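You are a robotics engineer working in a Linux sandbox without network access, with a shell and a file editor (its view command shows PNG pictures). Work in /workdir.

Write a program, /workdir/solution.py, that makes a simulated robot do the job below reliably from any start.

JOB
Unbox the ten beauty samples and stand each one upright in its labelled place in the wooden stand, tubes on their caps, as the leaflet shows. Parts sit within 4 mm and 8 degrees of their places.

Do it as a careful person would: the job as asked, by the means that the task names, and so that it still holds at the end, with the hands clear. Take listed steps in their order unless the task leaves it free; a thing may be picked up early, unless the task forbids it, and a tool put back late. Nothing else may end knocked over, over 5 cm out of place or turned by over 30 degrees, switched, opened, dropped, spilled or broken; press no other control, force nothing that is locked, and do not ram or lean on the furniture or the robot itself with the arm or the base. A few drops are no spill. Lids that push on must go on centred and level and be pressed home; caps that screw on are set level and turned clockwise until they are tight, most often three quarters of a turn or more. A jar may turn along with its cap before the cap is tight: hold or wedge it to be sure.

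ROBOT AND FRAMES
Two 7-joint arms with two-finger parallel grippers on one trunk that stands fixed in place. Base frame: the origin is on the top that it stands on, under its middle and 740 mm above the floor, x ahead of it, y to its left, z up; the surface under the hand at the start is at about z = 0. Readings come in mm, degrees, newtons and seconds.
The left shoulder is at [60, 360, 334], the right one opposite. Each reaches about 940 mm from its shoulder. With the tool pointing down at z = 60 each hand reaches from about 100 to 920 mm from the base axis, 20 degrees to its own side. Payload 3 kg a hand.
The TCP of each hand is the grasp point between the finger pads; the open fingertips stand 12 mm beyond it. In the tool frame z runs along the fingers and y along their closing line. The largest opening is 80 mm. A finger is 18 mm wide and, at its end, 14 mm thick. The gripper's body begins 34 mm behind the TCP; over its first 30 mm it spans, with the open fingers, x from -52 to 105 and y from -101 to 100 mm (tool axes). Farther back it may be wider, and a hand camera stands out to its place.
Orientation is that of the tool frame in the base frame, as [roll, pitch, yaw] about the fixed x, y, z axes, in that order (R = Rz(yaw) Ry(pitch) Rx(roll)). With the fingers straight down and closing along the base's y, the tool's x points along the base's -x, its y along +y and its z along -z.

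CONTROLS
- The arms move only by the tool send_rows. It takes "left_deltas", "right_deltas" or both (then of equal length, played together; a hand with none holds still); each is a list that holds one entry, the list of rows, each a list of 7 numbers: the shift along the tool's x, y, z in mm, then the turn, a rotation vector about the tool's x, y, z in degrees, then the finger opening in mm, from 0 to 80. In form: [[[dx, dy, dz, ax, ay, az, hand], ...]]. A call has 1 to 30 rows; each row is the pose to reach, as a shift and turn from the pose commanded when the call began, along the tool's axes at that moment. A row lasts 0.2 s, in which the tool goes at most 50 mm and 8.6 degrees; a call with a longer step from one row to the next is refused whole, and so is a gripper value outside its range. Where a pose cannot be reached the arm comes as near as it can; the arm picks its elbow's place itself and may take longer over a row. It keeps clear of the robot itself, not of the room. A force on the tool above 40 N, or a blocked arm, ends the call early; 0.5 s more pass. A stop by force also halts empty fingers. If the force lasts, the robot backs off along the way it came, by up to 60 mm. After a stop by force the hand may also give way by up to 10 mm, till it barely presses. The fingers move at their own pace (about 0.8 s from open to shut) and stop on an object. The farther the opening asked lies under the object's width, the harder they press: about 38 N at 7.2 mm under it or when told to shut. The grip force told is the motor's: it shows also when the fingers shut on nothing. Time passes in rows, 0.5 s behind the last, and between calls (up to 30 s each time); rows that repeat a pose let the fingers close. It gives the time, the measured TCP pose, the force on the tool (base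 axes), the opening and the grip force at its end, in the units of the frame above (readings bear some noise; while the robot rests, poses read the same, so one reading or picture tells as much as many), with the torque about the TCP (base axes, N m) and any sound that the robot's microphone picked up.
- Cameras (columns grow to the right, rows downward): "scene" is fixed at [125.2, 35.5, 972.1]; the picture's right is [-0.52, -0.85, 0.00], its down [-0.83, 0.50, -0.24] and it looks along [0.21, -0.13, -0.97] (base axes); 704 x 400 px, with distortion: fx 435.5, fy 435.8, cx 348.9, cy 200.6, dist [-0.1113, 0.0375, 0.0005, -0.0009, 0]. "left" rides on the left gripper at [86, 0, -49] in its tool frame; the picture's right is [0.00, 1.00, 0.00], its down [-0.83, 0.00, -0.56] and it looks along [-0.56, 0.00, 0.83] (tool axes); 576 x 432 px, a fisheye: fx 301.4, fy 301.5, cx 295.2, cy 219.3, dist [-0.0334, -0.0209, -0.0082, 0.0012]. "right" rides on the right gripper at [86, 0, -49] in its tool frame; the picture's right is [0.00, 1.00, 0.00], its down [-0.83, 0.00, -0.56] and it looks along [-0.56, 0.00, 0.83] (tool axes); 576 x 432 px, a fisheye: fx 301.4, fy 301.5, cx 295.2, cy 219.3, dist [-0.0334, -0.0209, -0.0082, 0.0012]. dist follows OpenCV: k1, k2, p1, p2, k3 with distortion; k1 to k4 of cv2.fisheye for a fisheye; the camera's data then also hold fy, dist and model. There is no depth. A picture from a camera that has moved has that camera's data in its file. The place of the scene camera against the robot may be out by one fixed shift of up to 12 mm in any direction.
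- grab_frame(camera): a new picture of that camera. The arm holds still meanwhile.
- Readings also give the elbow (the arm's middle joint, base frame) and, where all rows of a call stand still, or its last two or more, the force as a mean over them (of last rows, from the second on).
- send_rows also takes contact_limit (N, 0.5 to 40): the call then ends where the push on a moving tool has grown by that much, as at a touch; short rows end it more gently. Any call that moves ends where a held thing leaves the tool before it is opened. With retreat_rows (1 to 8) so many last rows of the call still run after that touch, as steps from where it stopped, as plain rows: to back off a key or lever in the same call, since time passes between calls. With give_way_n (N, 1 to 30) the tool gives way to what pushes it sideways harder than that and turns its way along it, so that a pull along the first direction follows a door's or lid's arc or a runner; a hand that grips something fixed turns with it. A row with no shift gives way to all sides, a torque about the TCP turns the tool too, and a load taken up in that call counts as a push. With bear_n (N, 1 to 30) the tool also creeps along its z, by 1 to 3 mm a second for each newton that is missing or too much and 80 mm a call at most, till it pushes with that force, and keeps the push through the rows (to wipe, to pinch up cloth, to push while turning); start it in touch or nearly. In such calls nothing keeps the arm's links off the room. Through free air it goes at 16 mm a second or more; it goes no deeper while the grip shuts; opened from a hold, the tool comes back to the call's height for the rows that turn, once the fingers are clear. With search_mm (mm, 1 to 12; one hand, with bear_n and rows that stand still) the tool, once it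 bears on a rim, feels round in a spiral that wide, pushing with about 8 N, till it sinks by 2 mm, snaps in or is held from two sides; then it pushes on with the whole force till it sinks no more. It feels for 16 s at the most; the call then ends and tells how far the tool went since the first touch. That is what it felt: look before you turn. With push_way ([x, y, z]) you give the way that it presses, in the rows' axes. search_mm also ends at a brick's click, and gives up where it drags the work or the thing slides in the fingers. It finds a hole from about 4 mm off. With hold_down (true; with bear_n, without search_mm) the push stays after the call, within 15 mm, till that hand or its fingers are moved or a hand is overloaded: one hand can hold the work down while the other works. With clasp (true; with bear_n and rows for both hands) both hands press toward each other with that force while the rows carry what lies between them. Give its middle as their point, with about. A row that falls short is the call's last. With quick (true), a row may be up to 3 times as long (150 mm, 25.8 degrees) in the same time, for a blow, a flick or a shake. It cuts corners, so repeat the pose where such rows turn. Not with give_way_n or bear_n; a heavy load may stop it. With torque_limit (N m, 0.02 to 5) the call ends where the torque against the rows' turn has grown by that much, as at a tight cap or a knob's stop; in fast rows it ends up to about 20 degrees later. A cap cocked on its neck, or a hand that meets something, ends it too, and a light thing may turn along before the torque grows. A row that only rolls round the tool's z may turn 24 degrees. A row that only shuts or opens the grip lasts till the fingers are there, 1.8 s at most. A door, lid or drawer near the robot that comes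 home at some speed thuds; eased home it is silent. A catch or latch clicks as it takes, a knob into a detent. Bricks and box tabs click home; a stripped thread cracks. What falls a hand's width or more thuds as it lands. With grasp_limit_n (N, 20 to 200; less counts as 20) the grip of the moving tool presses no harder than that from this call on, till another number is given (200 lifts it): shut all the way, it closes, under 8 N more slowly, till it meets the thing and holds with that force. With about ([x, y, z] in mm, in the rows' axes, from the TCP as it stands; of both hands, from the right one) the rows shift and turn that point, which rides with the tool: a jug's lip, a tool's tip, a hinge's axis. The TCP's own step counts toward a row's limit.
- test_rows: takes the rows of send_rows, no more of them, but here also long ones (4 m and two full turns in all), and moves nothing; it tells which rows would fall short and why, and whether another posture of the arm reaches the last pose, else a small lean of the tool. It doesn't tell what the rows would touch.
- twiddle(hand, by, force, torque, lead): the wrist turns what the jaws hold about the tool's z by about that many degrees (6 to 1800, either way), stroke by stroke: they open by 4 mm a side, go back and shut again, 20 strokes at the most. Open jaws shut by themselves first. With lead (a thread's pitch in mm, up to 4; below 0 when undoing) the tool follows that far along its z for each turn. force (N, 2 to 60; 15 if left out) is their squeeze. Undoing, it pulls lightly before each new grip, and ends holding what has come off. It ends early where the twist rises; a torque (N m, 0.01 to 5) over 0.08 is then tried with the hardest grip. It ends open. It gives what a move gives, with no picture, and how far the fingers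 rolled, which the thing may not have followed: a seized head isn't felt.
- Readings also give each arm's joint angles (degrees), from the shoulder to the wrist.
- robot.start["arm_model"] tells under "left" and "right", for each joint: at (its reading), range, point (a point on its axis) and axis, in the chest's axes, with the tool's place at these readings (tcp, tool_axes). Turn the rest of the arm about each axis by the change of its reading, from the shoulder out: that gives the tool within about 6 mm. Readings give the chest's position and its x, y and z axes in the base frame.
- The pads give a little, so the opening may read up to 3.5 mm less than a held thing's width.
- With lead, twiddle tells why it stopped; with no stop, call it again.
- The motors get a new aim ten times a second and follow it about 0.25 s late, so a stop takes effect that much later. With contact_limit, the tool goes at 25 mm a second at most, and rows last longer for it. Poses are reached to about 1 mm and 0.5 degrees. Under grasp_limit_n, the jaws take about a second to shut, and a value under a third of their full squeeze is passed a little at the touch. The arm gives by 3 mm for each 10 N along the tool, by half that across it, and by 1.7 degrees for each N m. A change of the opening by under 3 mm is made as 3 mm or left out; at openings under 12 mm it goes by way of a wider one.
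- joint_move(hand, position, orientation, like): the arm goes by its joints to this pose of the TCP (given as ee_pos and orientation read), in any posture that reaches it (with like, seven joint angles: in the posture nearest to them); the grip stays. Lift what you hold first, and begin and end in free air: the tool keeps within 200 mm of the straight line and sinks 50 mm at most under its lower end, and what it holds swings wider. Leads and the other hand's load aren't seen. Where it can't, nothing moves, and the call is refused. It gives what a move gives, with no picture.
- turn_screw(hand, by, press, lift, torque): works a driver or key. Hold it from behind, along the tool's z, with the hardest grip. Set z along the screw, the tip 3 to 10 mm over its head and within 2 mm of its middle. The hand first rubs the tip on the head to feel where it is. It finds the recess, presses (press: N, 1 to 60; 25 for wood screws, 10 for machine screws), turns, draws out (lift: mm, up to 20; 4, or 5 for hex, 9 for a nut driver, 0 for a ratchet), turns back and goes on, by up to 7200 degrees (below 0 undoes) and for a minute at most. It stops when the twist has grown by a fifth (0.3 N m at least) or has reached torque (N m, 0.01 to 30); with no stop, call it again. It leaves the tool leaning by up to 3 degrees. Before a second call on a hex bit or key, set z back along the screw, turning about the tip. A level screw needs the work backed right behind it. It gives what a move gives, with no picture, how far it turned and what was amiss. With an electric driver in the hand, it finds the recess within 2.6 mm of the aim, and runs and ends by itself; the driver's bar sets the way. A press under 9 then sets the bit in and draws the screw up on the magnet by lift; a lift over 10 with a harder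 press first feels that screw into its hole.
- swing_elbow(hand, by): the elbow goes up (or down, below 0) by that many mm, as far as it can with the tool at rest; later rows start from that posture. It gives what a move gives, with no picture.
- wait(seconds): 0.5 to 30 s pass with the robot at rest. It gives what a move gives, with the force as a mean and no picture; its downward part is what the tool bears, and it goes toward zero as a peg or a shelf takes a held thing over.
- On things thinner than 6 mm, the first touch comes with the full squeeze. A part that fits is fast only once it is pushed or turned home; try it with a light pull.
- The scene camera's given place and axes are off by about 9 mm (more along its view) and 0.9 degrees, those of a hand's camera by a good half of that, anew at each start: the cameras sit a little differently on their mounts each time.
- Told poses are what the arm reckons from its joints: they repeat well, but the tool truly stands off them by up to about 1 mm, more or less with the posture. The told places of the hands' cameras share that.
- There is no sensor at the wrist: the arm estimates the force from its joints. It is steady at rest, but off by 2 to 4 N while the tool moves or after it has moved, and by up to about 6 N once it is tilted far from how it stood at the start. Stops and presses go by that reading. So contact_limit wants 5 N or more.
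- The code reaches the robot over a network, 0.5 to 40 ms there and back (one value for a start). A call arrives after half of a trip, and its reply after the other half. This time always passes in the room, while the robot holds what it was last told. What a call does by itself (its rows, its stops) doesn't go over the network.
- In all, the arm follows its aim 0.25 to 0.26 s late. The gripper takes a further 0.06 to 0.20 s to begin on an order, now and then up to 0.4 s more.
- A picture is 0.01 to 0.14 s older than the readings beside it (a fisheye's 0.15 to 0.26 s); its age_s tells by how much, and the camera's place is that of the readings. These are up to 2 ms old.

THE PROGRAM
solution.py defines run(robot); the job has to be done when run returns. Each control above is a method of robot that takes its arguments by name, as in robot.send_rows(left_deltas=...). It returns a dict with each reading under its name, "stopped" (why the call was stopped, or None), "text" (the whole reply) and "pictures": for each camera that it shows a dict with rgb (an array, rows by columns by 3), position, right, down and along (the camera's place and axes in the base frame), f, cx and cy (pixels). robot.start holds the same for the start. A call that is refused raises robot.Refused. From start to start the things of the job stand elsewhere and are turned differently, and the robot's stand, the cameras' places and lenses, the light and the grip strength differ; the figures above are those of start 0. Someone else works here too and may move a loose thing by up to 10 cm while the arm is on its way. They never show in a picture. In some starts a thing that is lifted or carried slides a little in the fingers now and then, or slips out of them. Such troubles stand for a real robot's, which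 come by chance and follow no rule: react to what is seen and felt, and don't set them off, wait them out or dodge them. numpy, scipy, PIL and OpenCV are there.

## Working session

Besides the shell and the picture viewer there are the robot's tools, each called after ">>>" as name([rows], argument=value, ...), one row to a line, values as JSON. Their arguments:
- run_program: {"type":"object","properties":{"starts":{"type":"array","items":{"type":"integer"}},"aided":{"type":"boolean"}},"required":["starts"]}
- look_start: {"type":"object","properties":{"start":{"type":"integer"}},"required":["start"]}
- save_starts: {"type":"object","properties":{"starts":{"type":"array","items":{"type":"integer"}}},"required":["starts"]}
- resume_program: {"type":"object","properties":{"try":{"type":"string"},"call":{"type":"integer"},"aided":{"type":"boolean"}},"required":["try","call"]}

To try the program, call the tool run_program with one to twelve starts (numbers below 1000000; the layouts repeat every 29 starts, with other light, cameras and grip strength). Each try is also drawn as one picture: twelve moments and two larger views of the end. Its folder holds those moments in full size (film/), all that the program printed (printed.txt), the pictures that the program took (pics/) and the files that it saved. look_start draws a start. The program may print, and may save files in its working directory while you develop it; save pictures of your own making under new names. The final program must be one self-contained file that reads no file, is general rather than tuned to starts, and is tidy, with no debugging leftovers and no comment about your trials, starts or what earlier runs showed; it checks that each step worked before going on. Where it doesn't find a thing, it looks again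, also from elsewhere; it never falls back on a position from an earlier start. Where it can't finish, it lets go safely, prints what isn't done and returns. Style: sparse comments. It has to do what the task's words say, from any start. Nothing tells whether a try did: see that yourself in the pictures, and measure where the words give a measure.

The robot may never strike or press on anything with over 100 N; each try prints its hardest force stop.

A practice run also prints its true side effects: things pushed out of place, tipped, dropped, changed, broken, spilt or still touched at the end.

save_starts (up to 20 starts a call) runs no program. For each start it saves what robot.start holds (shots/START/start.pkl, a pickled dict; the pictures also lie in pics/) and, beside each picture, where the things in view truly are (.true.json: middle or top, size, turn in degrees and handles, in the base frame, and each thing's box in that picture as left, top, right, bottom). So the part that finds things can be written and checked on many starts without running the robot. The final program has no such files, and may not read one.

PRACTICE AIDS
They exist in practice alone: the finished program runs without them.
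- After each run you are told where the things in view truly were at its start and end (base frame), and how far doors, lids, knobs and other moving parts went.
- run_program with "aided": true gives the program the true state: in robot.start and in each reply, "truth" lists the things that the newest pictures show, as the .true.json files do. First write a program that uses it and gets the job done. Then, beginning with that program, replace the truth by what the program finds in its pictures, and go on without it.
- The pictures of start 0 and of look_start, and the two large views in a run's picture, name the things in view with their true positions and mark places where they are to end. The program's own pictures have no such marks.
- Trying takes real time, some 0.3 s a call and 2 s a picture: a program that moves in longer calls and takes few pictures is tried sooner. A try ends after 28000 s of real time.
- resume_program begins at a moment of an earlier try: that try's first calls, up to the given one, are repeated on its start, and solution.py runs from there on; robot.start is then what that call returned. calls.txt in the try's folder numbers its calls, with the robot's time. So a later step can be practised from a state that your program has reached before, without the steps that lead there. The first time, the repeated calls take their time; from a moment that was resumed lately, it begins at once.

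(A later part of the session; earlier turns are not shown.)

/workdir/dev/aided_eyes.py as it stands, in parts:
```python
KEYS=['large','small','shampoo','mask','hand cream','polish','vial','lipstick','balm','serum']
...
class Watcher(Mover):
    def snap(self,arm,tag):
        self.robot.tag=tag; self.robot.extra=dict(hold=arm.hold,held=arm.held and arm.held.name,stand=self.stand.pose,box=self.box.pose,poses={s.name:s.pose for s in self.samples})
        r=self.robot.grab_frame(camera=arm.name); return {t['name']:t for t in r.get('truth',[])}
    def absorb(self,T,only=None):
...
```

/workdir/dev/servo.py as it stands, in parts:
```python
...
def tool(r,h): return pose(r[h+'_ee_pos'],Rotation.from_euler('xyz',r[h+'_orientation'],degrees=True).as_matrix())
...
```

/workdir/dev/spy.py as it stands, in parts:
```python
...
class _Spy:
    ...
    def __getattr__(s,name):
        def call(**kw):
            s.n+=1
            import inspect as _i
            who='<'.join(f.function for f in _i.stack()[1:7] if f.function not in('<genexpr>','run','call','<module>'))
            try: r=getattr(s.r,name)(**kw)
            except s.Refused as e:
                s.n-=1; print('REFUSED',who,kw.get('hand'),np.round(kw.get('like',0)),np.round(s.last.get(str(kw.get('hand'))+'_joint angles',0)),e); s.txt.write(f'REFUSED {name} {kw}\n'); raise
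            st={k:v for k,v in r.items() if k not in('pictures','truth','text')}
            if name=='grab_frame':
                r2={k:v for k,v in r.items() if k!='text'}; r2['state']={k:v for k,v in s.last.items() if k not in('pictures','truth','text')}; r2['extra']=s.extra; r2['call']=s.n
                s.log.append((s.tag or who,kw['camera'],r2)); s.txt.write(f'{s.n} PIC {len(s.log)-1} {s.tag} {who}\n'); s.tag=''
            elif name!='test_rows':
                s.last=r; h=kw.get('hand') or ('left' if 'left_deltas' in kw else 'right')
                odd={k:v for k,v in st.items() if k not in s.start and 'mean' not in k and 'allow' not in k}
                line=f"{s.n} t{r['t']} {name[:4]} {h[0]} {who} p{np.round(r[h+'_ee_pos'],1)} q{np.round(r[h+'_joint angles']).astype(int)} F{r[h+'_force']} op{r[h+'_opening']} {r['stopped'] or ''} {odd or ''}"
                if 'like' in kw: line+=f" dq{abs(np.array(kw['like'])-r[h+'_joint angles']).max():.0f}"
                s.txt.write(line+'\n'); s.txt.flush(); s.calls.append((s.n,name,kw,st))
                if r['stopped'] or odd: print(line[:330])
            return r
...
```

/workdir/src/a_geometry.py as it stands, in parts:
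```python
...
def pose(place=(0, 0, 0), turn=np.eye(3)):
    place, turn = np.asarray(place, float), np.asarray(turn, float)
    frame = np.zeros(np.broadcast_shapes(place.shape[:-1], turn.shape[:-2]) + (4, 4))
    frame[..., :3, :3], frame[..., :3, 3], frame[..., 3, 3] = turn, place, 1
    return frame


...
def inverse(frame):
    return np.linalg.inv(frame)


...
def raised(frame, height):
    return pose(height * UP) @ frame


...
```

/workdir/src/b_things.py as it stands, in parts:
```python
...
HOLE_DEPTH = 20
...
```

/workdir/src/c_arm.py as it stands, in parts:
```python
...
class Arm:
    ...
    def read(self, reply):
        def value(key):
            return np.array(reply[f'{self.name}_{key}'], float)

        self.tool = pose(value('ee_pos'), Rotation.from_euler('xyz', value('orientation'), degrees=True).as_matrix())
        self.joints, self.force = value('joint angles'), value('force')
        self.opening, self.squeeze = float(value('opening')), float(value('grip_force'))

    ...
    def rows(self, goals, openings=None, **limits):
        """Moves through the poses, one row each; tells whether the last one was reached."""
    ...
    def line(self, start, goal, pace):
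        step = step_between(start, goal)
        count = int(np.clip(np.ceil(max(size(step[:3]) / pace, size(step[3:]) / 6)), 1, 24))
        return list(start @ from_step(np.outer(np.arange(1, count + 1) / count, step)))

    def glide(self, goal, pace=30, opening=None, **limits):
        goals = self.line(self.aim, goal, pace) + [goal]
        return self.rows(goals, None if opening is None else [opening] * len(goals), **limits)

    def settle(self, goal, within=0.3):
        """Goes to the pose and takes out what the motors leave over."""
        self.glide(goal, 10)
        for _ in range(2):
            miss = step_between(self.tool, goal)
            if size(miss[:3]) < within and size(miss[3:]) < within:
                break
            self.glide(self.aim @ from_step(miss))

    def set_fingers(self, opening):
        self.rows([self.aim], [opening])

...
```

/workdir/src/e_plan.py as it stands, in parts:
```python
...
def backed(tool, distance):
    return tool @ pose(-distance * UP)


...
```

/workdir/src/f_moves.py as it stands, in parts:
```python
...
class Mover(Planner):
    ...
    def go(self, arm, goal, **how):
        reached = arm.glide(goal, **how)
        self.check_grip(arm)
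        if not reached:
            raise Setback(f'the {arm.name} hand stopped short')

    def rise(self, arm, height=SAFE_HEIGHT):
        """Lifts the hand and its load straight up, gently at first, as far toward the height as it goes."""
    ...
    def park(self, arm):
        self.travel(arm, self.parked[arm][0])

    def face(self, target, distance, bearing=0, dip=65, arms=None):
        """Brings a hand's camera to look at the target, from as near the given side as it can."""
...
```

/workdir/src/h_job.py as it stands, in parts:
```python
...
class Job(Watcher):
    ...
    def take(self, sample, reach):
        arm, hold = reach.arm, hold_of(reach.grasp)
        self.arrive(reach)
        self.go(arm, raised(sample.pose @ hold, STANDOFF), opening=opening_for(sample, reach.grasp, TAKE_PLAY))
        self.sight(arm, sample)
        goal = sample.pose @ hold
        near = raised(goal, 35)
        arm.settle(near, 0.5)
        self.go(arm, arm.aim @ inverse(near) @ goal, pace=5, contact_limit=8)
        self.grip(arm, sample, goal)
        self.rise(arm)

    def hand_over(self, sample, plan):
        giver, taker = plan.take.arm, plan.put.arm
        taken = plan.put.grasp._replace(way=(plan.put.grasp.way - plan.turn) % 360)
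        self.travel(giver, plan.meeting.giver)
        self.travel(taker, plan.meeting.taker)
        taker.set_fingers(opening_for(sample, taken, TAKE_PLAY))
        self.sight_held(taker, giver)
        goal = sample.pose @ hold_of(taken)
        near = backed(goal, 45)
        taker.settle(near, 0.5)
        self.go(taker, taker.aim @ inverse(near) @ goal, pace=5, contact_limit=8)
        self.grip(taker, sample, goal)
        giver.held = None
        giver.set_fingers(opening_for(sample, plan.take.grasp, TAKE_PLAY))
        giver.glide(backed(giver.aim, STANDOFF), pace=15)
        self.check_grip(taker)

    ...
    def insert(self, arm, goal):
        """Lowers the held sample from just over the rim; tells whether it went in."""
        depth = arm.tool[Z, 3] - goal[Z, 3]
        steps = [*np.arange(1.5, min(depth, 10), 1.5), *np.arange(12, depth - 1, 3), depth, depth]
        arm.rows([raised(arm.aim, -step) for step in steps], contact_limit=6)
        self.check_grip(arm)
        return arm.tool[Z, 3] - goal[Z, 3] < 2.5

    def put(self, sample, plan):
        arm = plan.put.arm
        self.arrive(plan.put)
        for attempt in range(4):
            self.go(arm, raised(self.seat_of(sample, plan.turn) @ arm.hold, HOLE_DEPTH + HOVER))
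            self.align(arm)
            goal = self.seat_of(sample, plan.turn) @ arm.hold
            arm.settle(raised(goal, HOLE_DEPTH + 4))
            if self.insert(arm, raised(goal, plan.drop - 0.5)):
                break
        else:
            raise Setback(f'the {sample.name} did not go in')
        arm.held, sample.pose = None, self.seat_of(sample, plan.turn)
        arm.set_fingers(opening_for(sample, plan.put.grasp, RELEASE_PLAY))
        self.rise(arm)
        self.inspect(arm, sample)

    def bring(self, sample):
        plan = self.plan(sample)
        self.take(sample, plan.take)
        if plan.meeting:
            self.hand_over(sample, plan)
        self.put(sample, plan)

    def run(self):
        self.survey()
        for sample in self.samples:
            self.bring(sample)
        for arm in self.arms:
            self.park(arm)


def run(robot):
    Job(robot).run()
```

```bash
cd /workdir/src && python3 - <<'E'
s=open('c_arm.py').read()
a=s.index("    def settle("); b=s.index("    def set_fingers(")
s=s[:a]+'''    def trimmed(self, goal):
        """The goal, with half of what the motors now leave over taken out."""
        return pose((self.aim[:3, 3] - self.tool[:3, 3]) / 2) @ goal

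'''+s[b:]
open('c_arm.py','w').write(s)
s=open('h_job.py').read()
s=s.replace('''        near = raised(goal, 35)
        arm.settle(near, 0.5)
        self.go(arm, arm.aim @ inverse(near) @ goal, pace=5, contact_limit=8)
''','''        self.go(arm, raised(goal, 40))
        self.go(arm, arm.trimmed(goal), pace=5, contact_limit=8)
''')
s=s.replace('''        near = backed(goal, 45)
        taker.settle(near, 0.5)
        self.go(taker, taker.aim @ inverse(near) @ goal, pace=5, contact_limit=8)
''','''        self.go(taker, backed(goal, 45))
        self.go(taker, taker.trimmed(goal), pace=5, contact_limit=8)
''')
s=s.replace("            arm.settle(raised(goal, HOLE_DEPTH + 4))\n","            self.go(arm, raised(goal, HOLE_DEPTH + 4), pace=5)\n")
s=s.replace("arm.rows([raised(arm.aim, -step) for step in steps], contact_limit=6)","arm.rows([raised(arm.trimmed(goal), depth - step) for step in steps], contact_limit=6)")
s=s.replace('''        for sample in self.samples:
            self.bring(sample)
''','''        for sample in self.samples:
            for attempt in range(4):
                try:
                    self.bring(sample)
                    break
                except Setback as setback:
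                    print(f'{sample.name}: {setback}')
                    self.recover(sample)
''')
open('h_job.py','w').write(s)
s=open('../dev/aided_eyes.py').read()
s+='''    def recover(self,sample):
        for arm in self.arms:
            if arm.held: print('HOLDING'); arm.held=None
            if arm.opening<70: arm.set_fingers(min(80,max(14,arm.opening+9)))
            self.rise(arm)
        for arm in self.arms: self.park(arm)
        for y in (-200,150):
            arm=self.face(np.array([380,y,0.]),380,0,70); arm.glide(arm.aim,opening=80); T=self.snap(arm,'search'); self.absorb(T)
            print('  search',[(t['centre'],t['yaw'],t['tilt'],t['foot_top_z']) for n,t in T.items() if KEYS[self.samples.index(sample)] in n])
        if sample.pose is None: raise RuntimeError('gone')
'''
open('../dev/aided_eyes.py','w').write(s)
s=open('../dev/spy.py').read()
s=s.replace("if r['stopped'] or odd: print(line[:330])","if (r['stopped'] or odd) and not ('insert' in who and 'row 1' in str(r['stopped']) and 'row 1 ' not in str(r['stopped']) and 'heard' not in odd): print(line[:260])")
s=s.replace("and 'allow' not in k}","and 'allow' not in k and 'stopped' not in k}")
open('../dev/spy.py','w').write(s)
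E
cd ..; cat > dev/build_aided.sh <<'E'
cd /workdir; cat src/a_geometry.py src/b_things.py src/c_arm.py src/e_plan.py src/f_moves.py dev/aided_eyes.py src/h_job.py dev/spy.py > solution.py; python3 -c "import solution"
E
sh dev/build_aided.sh
```

```text
(no output)
```

>>> run_program(starts=[15,28], aided=true)

```text
start 15: the program ran to its end; ended at 315 s after 210 calls; force stops 6, the hardest at 42 N; side effects: none; picture: runs/011_start15/film.png
truly, at the start (base frame, mm): large taming cream sachet middle [396.0, 110.0, 54.0], turned -90.0 degrees; small taming cream sachet middle [396.0, -70.0, 44.0], turned -90.0 degrees; dry shampoo can middle [394.0, 17.0, 57.0], turned -90.0 degrees; mint mask tube middle [245.0, 115.0, 33.0], turned -90.0 degrees; mini hand cream tube middle [244.0, -63.0, 32.0], turned -90.0 degrees; square polish bottle middle [334.0, -75.0, 38.0], turned -90.0 degrees; scent vial middle [336.0, 125.0, 36.0], turned -90.0 degrees; square lipstick middle [302.0, -137.0, 35.0], turned 75.0 degrees; lip balm pot middle [334.0, 60.0, 23.0], turned -90.0 degrees; serum carton middle [243.0, 25.0, 34.0], turned -90.0 degrees; sample stand leaflet middle [570.0, -261.0, 133.0], turned -87.0 degrees; sample stand middle [306.0, -320.0, 23.0], turned -90.0 degrees; open july box middle [306.0, 25.0, 17.0], turned -90.0 degrees
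truly, at the end (base frame, mm): large taming cream sachet middle [350.0, -222.0, 76.0], turned -90.0 degrees; small taming cream sachet middle [350.0, -308.0, 66.0], turned -90.0 degrees; dry shampoo can middle [352.0, -379.0, 79.0], turned -90.0 degrees; mint mask tube middle [352.0, -438.0, 74.0], turned -89.0 degrees; mini hand cream tube middle [276.0, -198.0, 51.0], turned -91.0 degrees; square polish bottle middle [276.0, -249.0, 42.0], turned -90.0 degrees; scent vial middle [276.0, -296.0, 40.0], turned -90.0 degrees; square lipstick middle [302.0, -137.0, 35.0], turned 75.0 degrees; lip balm pot middle [334.0, 60.0, 23.0], turned -90.0 degrees; serum carton middle [243.0, 25.0, 34.0], turned -90.0 degrees; sample stand middle [306.0, -320.0, 23.0], turned -90.0 degrees; sample stand leaflet middle [570.0, -261.0, 133.0], turned -87.0 degrees; open july box middle [306.0, 25.0, 17.0], turned -90.0 degrees
ay there; nothing moved
REFUSED swing<travel<arrive<take<bring right [-27. -19.  -4. 139.  -3.  65. -37.] [  0. -20.  -0. 135.  -0.  65. -45.] it found no way there; nothing moved
lipstick: the right arm did not get there
200 t311.4 send r rows<set_fingers<recover p[ 500.1 -359.4  364.5] q[  0 -20   0 135   0  65 -45] F[0.7, -0.7, -0.6] op40.8  {'stops so far': '6, the hardest at 42 N'}
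201 t312.3 send l rows<set_fingers<recover p[ 275.5 -296.7  176.5] q[ 60  36  15  92 -10  54  53] F[-0.5, -0.9, 0.3] op30.0  {'stops so far': '6, the hardest at 42 N'}
REFUSED swing<travel<park<recover right [-55. -20.   0. 135.   0.  65. -45.] [  0. -20.  -0. 135.  -0.  65. -45.] it found no way there; nothing moved
REFUSED swing<travel<park<recover right [-44. -36.   9. 138.  -0.  69. -40.] [  0. -20.  -0. 135.  -0.  65. -45.] it found no way there; nothing moved
202 t314.4 join r swing<travel<park<recover p[ 513.9 -476.6  365.3] q[ -8 -17  -5 133  -6  60 -34] F[-0.5, 1.0, -0.2] op40.8  {'stops so far': '6, the hardest at 42 N'} dq1
REFUSED swing<travel<park<recover right [-55. -20.   0. 135.   0.  65. -45.] [ -8. -17.  -5. 133.  -6.  60. -34.] it found no way there; nothing moved
REFUSED swing<travel<park<recover right [-24. -12.  -6. 157.  17.  54. -32.] [ -8. -17.  -5. 133.  -6.  60. -34.] it found no way there; nothing moved
Traceback (most recent call last):
  File "solution.py", line 928, in bring
    self.take(sample, plan.take)
    ~~~~~~~~~^^^^^^^^^^^^^^^^^^^
  File "solution.py", line 873, in take
    self.arrive(reach)
    ~~~~~~~~~~~^^^^^^^
  File "solution.py", line 744, in arrive
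    self.travel(self.other(reach.arm), reach.aside)
    ~~~~~~~~~~~^^^^^^^^^^^^^^^^^^^^^^^^^^^^^^^^^^^^
  File "solution.py", line 741, in travel
    raise Setback(f'the {arm.name} arm did not get there')
<run_path>.Setback: the right arm did not get there

During handling of the above exception, another exception occurred:

Traceback (most recent call last):
  File "solution.py", line 942, in run
    self.recover(sample)
    ~~~~~~~~~~~~^^^^^^^^
  File "solution.py", line 849, in recover
    for arm in self.arms: self.park(arm)
                          ~~~~~~~~~^^^^^
  File "solution.py", line 765, in park
    self.travel(arm, self.parked[arm][0])
    ~~~~~~~~~~~^^^^^^^^^^^^^^^^^^^^^^^^^^
  File "solution.py", line 741, in travel
    raise Setback(f'the {arm.name} arm did not get there')
<run_path>.Setback: the right arm did not get there
real 169 cpu 13 calls 202 pics 37 t 314.4

start 28: the program ran to its end; ended at 238 s after 152 calls; force stops 0; side effects: none; picture: runs/011_start28/film.png
truly, at the start (base frame, mm): large taming cream sachet middle [396.0, 310.0, 54.0], turned -90.0 degrees; small taming cream sachet middle [396.0, 130.0, 44.0], turned -90.0 degrees; dry shampoo can middle [394.0, 217.0, 57.0], turned -90.0 degrees; mint mask tube middle [245.0, 315.0, 33.0], turned -90.0 degrees; mini hand cream tube middle [244.0, 137.0, 32.0], turned -90.0 degrees; square polish bottle middle [277.0, 59.0, 34.0], turned -85.0 degrees; scent vial middle [336.0, 325.0, 36.0], turned -90.0 degrees; square lipstick middle [354.0, 64.0, 35.0], turned 42.0 degrees; lip balm pot middle [334.0, 260.0, 23.0], turned -90.0 degrees; serum carton middle [244.0, 225.0, 34.0], turned -90.0 degrees; sample stand leaflet middle [573.0, 95.0,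 133.0], turned -92.0 degrees; sample stand middle [306.0, -120.0, 23.0], turned -90.0 degrees
truly, at the end (base frame, mm): large taming cream sachet middle [350.0, -23.0, 76.0], turned -90.0 degrees; small taming cream sachet middle [351.0, -108.0, 66.0], turned -90.0 degrees; dry shampoo can middle [353.0, -178.0, 79.0], turned -90.0 degrees; mint mask tube middle [245.0, 315.0, 33.0], turned -90.0 degrees; mini hand cream tube middle [244.0, 137.0, 32.0], turned -90.0 degrees; square polish bottle middle [277.0, 59.0, 34.0], turned -85.0 degrees; scent vial middle [336.0, 325.0, 36.0], turned -90.0 degrees; square lipstick middle [354.0, 64.0, 35.0], turned 42.0 degrees; lip balm pot middle [334.0, 260.0, 23.0], turned -90.0 degrees; serum carton middle [244.0, 225.0, 34.0], turned -90.0 degrees; open july box middle [306.0, 225.0, 17.0], turned -90.0 degrees; sample stand leaflet middle [573.0, 95.0, 133.0], turned -92.0 degrees
 sachet [-1.  -1.5  0. ] 0 -90.0
  hover small sachet [ 0.2  0.1 -0.3] 3 -90.0
  after small sachet [0. 0. 0.] 0 -90.0
  hover shampoo can [ 0.8  0.2 -0.2] 0 -90.0
  after shampoo can [0.6 0.4 0. ] 0 -90.0
mask tube: no free way for the right arm
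  search [([245.0, 315.0, 33.0], -90.0, 99, [12.0, 54.0])]
  search [([245.0, 315.0, 33.0], -90.0, 99, [12.0, 54.0])]
mask tube: no free way for the right arm
  search [([245.0, 315.0, 33.0], -90.0, 99, [12.0, 54.0])]
  search [([245.0, 315.0, 33.0], -90.0, 99, [12.0, 54.0])]
130 t198.7 send r rows<glide<go<take<bring p[212.8 315.1  63.2] q[56 54 20 82 13 58 62] F[-1.5, -0.7, -0.4] op36.4  {'right hand out of reach, approached as far as the arm can': "row 6 (row 6: the arm would meet the robot's body; short by 4.0 mm and 0.0 degree
mask tube: the right hand stopped short
  search [([245.0, 315.0, 33.0], -90.0, 99, [12.0, 54.0])]
  search [([245.0, 315.0, 33.0], -90.0, 99, [12.0, 54.0])]
150 t234.7 send r rows<glide<go<take<bring p[213.2 315.2  63.3] q[57 53 19 81 14 58 62] F[1.1, 0.9, 0.1] op35.7  {'right hand out of reach, approached as far as the arm can': "row 6 (row 6: the arm would meet the robot's body; short by 4.0 mm and 0.0 degrees)"
mask tube: the right hand stopped short
Traceback (most recent call last):
  File "solution.py", line 938, in run
    self.bring(sample)
    ~~~~~~~~~~^^^^^^^^
  File "solution.py", line 928, in bring
    self.take(sample, plan.take)
    ~~~~~~~~~^^^^^^^^^^^^^^^^^^^
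  File "solution.py", line 878, in take
    self.go(arm, arm.trimmed(goal), pace=5, contact_limit=8)
    ~~~~~~~^^^^^^^^^^^^^^^^^^^^^^^^^^^^^^^^^^^^^^^^^^^^^^^^^
  File "solution.py", line 751, in go
    raise Setback(f'the {arm.name} hand stopped short')
<run_path>.Setback: the right hand stopped short

During handling of the above exception, another exception occurred:

Traceback (most recent call last):
  File "solution.py", line 849, in recover
    for arm in self.arms: self.park(arm)
                          ~~~~~~~~~^^^^^
  File "solution.py", line 765, in park
    self.travel(arm, self.parked[arm][0])
    ~~~~~~~~~~~^^^^^^^^^^^^^^^^^^^^^^^^^^
  File "solution.py", line 736, in travel
    path = [arm.joints] + self.route(arm, goal, direct=attempt == 0)
                          ~~~~~~~~~~^^^^^^^^^^^^^^^^^^^^^^^^^^^^^^^^
  File "solution.py", line 565, in route
    raise Setback(f'no free way for the {arm.name} arm')
<run_path>.Setback: no free way for the right arm
real 123 cpu 22 calls 152 pics 29 t 237.7
```

```bash
cd /workdir; ls -la . src dev runs; wc -l src/*.py dev/*.py
```

```text
.:
total 124
drwxr-xr-x  9 agent agent  4096 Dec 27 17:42 .
drwxr-xr-x 22 root  root   4096 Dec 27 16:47 ..
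drwxr-xr-x  2 agent agent  4096 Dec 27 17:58 dev
drwxr-xr-x  2 agent agent  4096 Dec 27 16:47 pics
drwxr-xr-x 12 agent agent  4096 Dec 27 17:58 runs
drwxr-xr-x 42 agent agent  4096 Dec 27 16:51 shots
-rw-r--r--  1 agent agent 47243 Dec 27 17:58 solution.py
drwxr-xr-x  2 agent agent  4096 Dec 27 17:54 src
drwxr-xr-x  3 agent agent  4096 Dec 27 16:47 start0
-rw-r--r--  1 agent agent 37775 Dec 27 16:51 truth.txt
drwxr-xr-x  2 agent agent  4096 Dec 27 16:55 v

dev:
total 96
drwxr-xr-x 2 agent agent 4096 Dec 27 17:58 .
drwxr-xr-x 9 agent agent 4096 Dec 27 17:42 ..
-rw-r--r-- 1 agent agent 3836 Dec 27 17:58 aided_eyes.py
-rw-r--r-- 1 agent agent 2831 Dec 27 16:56 ba0.py
-rw-r--r-- 1 agent agent  179 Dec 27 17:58 build_aided.sh
-rw-r--r-- 1 agent agent 2240 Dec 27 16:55 cam.py
-rw-r--r-- 1 agent agent  746 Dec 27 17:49 dbg.py
-rw-r--r-- 1 agent agent  549 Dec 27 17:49 dbg2.py
-rw-r--r-- 1 agent agent  659 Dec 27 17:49 dbg3.py
-rw-r--r-- 1 agent agent 1684 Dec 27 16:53 e1.py
-rw-r--r-- 1 agent agent 1287 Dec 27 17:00 e2.py
-rw-r--r-- 1 agent agent 2225 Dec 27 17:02 e3.py
-rw-r--r-- 1 agent agent 1935 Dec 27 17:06 e4.py
-rw-r--r-- 1 agent agent 1836 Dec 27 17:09 e5.py
-rw-r--r-- 1 agent agent 2050 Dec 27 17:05 kin.py
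-rw-r--r-- 1 agent agent  759 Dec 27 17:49 land.py
-rw-r--r-- 1 agent agent  793 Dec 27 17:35 lay.py
-rw-r--r-- 1 agent agent 1799 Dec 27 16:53 lib0.py
-rw-r--r-- 1 agent agent 2470 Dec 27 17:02 lib1.py
-rw-r--r-- 1 agent agent 2236 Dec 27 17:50 mock.py
-rw-r--r-- 1 agent agent 1040 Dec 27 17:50 ov_links.py
-rw-r--r-- 1 agent agent 1044 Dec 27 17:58 servo.py
-rw-r--r-- 1 agent agent  900 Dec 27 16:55 sheet.py
-rw-r--r-- 1 agent agent 2458 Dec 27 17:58 spy.py

runs:
total 48
drwxr-xr-x 12 agent agent 4096 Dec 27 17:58 .
drwxr-xr-x  9 agent agent 4096 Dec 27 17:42 ..
drwxr-xr-x  3 agent agent 4096 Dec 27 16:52 003_start3
drwxr-xr-x  4 agent agent 4096 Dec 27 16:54 004_start2
drwxr-xr-x  4 agent agent 4096 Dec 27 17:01 005_start2
drwxr-xr-x  4 agent agent 4096 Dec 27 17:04 006_start2
drwxr-xr-x  4 agent agent 4096 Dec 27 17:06 007_start14
drwxr-xr-x  4 agent agent 4096 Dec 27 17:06 008_start14
drwxr-xr-x  4 agent agent 4096 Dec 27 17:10 009_start2
drwxr-xr-x  4 agent agent 4096 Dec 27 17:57 010_start2
drwxr-xr-x  4 agent agent 4096 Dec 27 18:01 011_start15
drwxr-xr-x  4 agent agent 4096 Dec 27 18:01 011_start28

src:
total 60
drwxr-xr-x 2 agent agent  4096 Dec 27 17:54 .
drwxr-xr-x 9 agent agent  4096 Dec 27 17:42 ..
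-rw-r--r-- 1 agent agent  5818 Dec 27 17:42 a_geometry.py
-rw-r--r-- 1 agent agent  4355 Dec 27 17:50 b_things.py
-rw-r--r-- 1 agent agent  9361 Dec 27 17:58 c_arm.py
-rw-r--r-- 1 agent agent 13818 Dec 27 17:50 e_plan.py
-rw-r--r-- 1 agent agent  3905 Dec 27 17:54 f_moves.py
-rw-r--r-- 1 agent agent  3692 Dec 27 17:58 h_job.py
  163 src/a_geometry.py
   85 src/b_things.py
  190 src/c_arm.py
  266 src/e_plan.py
   90 src/f_moves.py
   95 src/h_job.py
   59 dev/aided_eyes.py
   46 dev/ba0.py
   35 dev/cam.py
   12 dev/dbg.py
   12 dev/dbg2.py
   12 dev/dbg3.py
   36 dev/e1.py
   27 dev/e2.py
   42 dev/e3.py
   33 dev/e4.py
   29 dev/e5.py
   34 dev/kin.py
   16 dev/land.py
   15 dev/lay.py
   30 dev/lib0.py
   38 dev/lib1.py
   38 dev/mock.py
   16 dev/ov_links.py
   15 dev/servo.py
   15 dev/sheet.py
   35 dev/spy.py
 1484 total
```

```bash
cd /workdir; cat src/a_geometry.py src/b_things.py
```

```text
"""Stands the ten beauty samples from the box in the wooden stand, in the leaflet's order.

Lengths are in mm, angles in degrees, poses are 4 x 4 matrices in the base frame.
"""
import heapq
import itertools
from collections import namedtuple
from functools import cache

import cv2
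import numpy as np
from scipy.spatial import ConvexHull
from scipy.spatial.transform import Rotation

X, Y, Z = 0, 1, 2
UP = np.array([0.0, 0.0, 1.0])


class Setback(Exception):
    """A step did not work out."""


# ---------------------------------------------------------------- geometry

def rot(axis, degrees):
    angle = np.radians(np.asarray(degrees, float))
    i, j = (axis + 1) % 3, (axis + 2) % 3
    matrix = np.zeros(angle.shape + (3, 3))
    matrix[..., axis, axis] = 1
    matrix[..., i, i] = matrix[..., j, j] = np.cos(angle)
    matrix[..., j, i] = np.sin(angle)
    matrix[..., i, j] = -np.sin(angle)
    return matrix


def pose(place=(0, 0, 0), turn=np.eye(3)):
    place, turn = np.asarray(place, float), np.asarray(turn, float)
    frame = np.zeros(np.broadcast_shapes(place.shape[:-1], turn.shape[:-2]) + (4, 4))
    frame[..., :3, :3], frame[..., :3, 3], frame[..., 3, 3] = turn, place, 1
    return frame


def spun(axis, degrees):
    return pose(turn=rot(axis, degrees))


def inverse(frame):
    return np.linalg.inv(frame)


def carry(frame, points):
    return np.asarray(points, float) @ np.swapaxes(frame[..., :3, :3], -1, -2) + frame[..., None, :3, 3]


def times(matrices, vectors):
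    return np.einsum('...ij,...j->...i', matrices, np.asarray(vectors, float))


def raised(frame, height):
    return pose(height * UP) @ frame


def from_step(step):
    """The pose that a shift and a rotation vector stand for."""
    step = np.asarray(step, float)
    return pose(step[..., :3], Rotation.from_rotvec(step[..., 3:], degrees=True).as_matrix())


def step_between(start, end):
    change = inverse(start) @ end
    return np.r_[change[:3, 3], Rotation.from_matrix(change[:3, :3]).as_rotvec(degrees=True)]


def size(vectors):
    return np.linalg.norm(vectors, axis=-1)


def unit(vectors):
    return vectors / (size(vectors)[..., None] + 1e-12)


def tilt_of(frame):
    return np.degrees(np.arccos(np.clip(frame[2, 2], -1, 1)))


def grid(*axes):
    return np.stack(np.meshgrid(*axes, indexing='ij'), -1).reshape(-1, len(axes)).astype(float)


BEVELS = unit(np.delete(grid(*[(-1, 0, 1)] * 3), 13, 0))


class Hull:
    """A convex solid."""

    def __init__(self, corners, colour=None):
        self.corners, self.colour = np.asarray(corners, float), colour
        hull = ConvexHull(self.corners)
        self.faces, self.face_normals = self.corners[hull.simplices], hull.equations[:, :3]
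        self.normals = np.unique(np.vstack([self.face_normals, BEVELS]).round(4), axis=0)
        self.extent = (self.corners @ self.normals.T).max(0)
        low, high = self.corners.min(0), self.corners.max(0)
        self.middle, self.half = (low + high) / 2, (high - low) / 2

    def distance(self, points):
        return (points @ self.normals.T - self.extent).max(-1)

    def hides(self, eye, points):
        """Whether the lines of sight from the eye to the points pass through the solid."""
        room = self.extent - 0.2 - self.normals @ eye
        rate = (points - eye) @ self.normals.T + 1e-9
        enter = np.where(rate < 0, room / rate, 0).max(-1)
        return np.maximum(enter, 0) < np.minimum(np.where(rate > 0, room / rate, 1).min(-1), 1)

    @cache
    def skin(self, spacing):
        """Points spread over the surface, and the normals there."""
        points, normals = [self.corners], [unit(self.corners - self.middle)]
        for face, normal in zip(self.faces, self.face_normals):
            shares = np.linspace(0, 1, int(2 * size(face - np.roll(face, 1, 0)).max() / spacing) + 2)
            shares = grid(shares, shares)
            points.append(face[0] + shares[shares.sum(1) < 1.001] @ (face[1:] - face[0]))
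            normals.append(np.tile(normal, (len(points[-1]), 1)))
        points, normals = np.vstack(points), np.vstack(normals)
        kept = np.unique(np.round(points / spacing), axis=0, return_index=True)[1]
        return points[kept], normals[kept]


def block(x, y, z, colour=None):
    return Hull(grid(x, y, z), colour)


def lofted(colour, sides, *sections):
    """A solid through sections (z, half depth, half width): rectangles with 4 sides, else ellipses."""
    angles = np.arange(sides) * 2 * np.pi / sides
    ring = grid((-1, 1), (-1, 1)) if sides == 4 else np.c_[np.cos(angles), np.sin(angles)]
    return Hull(np.vstack([np.c_[ring * half, np.full(sides, z)] for z, *half in sections]), colour)


def barrel(colour, diameter, low, high):
    return lofted(colour, 24, (low, diameter / 2, diameter / 2), (high, diameter / 2, diameter / 2))


def placed(frame, hulls):
    return [(frame, hull) for hull in hulls]


def clearance(points, radii, solids, enough=40.0):
    """The least gap between balls and placed solids, counted up to enough."""
    gap = enough
    if solids:
        radii = np.broadcast_to(radii, len(points))
        low, high = points.min(0) - radii.max(), points.max(0) + radii.max()
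        for frame, hull in solids:
            turn, place = frame[:3, :3], frame[:3, 3]
            middle, half = turn @ hull.middle + place, abs(turn) @ hull.half + max(gap, 0)
            if (middle + half > low).all() and (middle - half < high).all():
                near = np.flatnonzero(abs(points[:, Z] - middle[Z]) - radii < half[Z])
                for axis in (X, Y):
                    near = near[abs(points[near, axis] - middle[axis]) - radii[near] < half[axis]]
                if len(near):
                    gap = min(gap, (hull.distance((points[near] - place) @ turn) - radii[near]).min())
    return gap


# ---------------------------------------------------------------- the things
# A thing's frame is at the middle of its foot, with z up and its label facing -x.

Hole = namedtuple('Hole', 'x y top depth width round')
HOLE_DEPTH = 20
FOAM_TOP, POCKET_FLOOR = 24, 4
ANY_WAY, BOTH_WAYS, BY_FACES = range(0, 360, 5), (0, 90, 180, 270), (90, 270)


class Thing:
    def __init__(self, name, hulls):
        self.name, self.hulls, self.pose = name, hulls, None
        self.corners = np.vstack([hull.corners for hull in hulls])

    def solids(self):
        return [] if self.pose is None else placed(self.pose, self.hulls)


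class Sample(Thing):
    """symmetry: the turn about z that leaves its shape alone; ways, heights: where the fingers can hold it."""

    def __init__(self, name, hulls, hole, packed, symmetry, ways, heights):
        super().__init__(name, hulls)
        self.hole, self.packed, self.symmetry, self.ways, self.heights = hole, packed, symmetry, ways, heights
        self.length = self.corners[:, Z].max()
        self.skin = np.vstack([hull.skin(4)[0] for hull in hulls])
        self.seat = pose((hole.x, hole.y, hole.top - HOLE_DEPTH))
        self.thin = self.corners[:, X].max() < 5
        self.done = False


def sachet(width, thickness, length):
    return [lofted('cream', 4, (0, 0.6, width / 2), (length, 0.6, width / 2)),
            lofted('cream', 12, *[(z * length, t * thickness / 2, width / 2 - 2)
                                  for z, t in ((0.02, 0.2), (0.2, 0.72), (0.5, 1), (0.8, 0.72), (0.98, 0.2))])]


def tube(colour, diameter, cap, width, length):
    return [barrel('white', diameter, 0, cap),
            lofted(colour, 24, (cap, diameter / 2, diameter / 2), (length, 0.8, width / 2))]


def make_samples():
    def pocket(x, y):
        return pose((x, y, POCKET_FLOOR))

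    def lying(x, y, z, tilt):
        return pose((x, y, z), rot(Y, tilt))

    return [
        Sample('large sachet', sachet(75, 8, 100), Hole(45, 98.5, 46, 9.6, 80, False),
               pocket(90, 85), 180, BY_FACES, (88, 92, 96)),
        Sample('small sachet', sachet(60, 6, 80), Hole(45, 12, 46, 8.6, 65, False),
               pocket(90, -95), 180, BY_FACES, (70, 74, 78)),
        Sample('shampoo can', [barrel('blue', 35, 0, 70), barrel('white', 34.5, 70, 106)],
               Hole(46.4, -58.4, 46, 38, 38, True), pocket(88, -8), 10, ANY_WAY, (92, 98)),
        Sample('mask tube', tube('mint', 27, 22, 39, 95), Hole(46.5, -118.7, 46, 30, 30, True),
               lying(-108, 90, 40.5, 99), 180, BOTH_WAYS, (76, 82, 88)),
        Sample('hand cream', tube('pink', 22, 20, 32, 85), Hole(-30, 123.5, 28, 25, 25, True),
               lying(-104, -88, 38.5, 99), 180, BOTH_WAYS, (68, 74, 80)),
        Sample('nail polish', [block((-14, 14), (-14, 14), (0, 36), 'orange'), barrel('black', 15, 36, 68)],
               Hole(-30, 71.1, 28, 31, 31, False), pocket(28, -100), 90, ANY_WAY, (58, 62, 66)),
        Sample('scent vial', [barrel('yellow', 17, 0, 44), barrel('gold', 16, 44, 64)],
               Hole(-30, 24, 28, 20, 20, True), pocket(30, 100), 10, ANY_WAY, (56, 60, 64)),
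        Sample('lipstick', [block((-10, 10), (-10, 10), (0, 24), 'black'), block((-10, 10), (-10, 10), (28, 70), 'red')],
               Hole(-30, -18.1, 28, 23, 23, False), pocket(28, -35), 90, BOTH_WAYS, (60, 64, 68, 71)),
        Sample('lip balm', [barrel('purple', 34, 0, 38)], Hole(-30, -67.4, 28, 37, 37, True),
               pocket(28, 35), 10, ANY_WAY, (36, 39, 42)),
        Sample('serum carton', [block((-10, 10), (-16, 16), (0, 75), 'white')], Hole(-30, -122.6, 28, 23, 35, False),
               lying(-100.5, 0, 34, 90), 180, BOTH_WAYS, (62, 67, 72)),
    ]


STAND = [block((-75, 75), (-150, 150), (0, 28)), block((0, 75), (-150, 150), (0, 46))]
BOX_HALF, BOX_TOP = (128, 145), 34
BOX = ([block((-128, 128), (-145, 145), (0, FOAM_TOP))]
       + [block((x - 1.5, x + 1.5), (-145, 145), (0, BOX_TOP)) for x in (-126.5, 126.5)]
       + [block((-128, 128), (y - 1.5, y + 1.5), (0, BOX_TOP)) for y in (-143.5, 143.5)])
LEAFLET = [block((0, 150), (-450, 450), (0, 300))]
LEAFLET_LEAN = 27
ROOM = placed(pose(), [block((-300, 1500), (-1500, 1500), (-100, 0)), block((760, 1000), (-1500, 1500), (0, 1500)),
                       block((-150, 55), (-50, 65), (0, 200)), block((-300, 10), (-30, 45), (200, 700))])
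TOPMOST = 135
```

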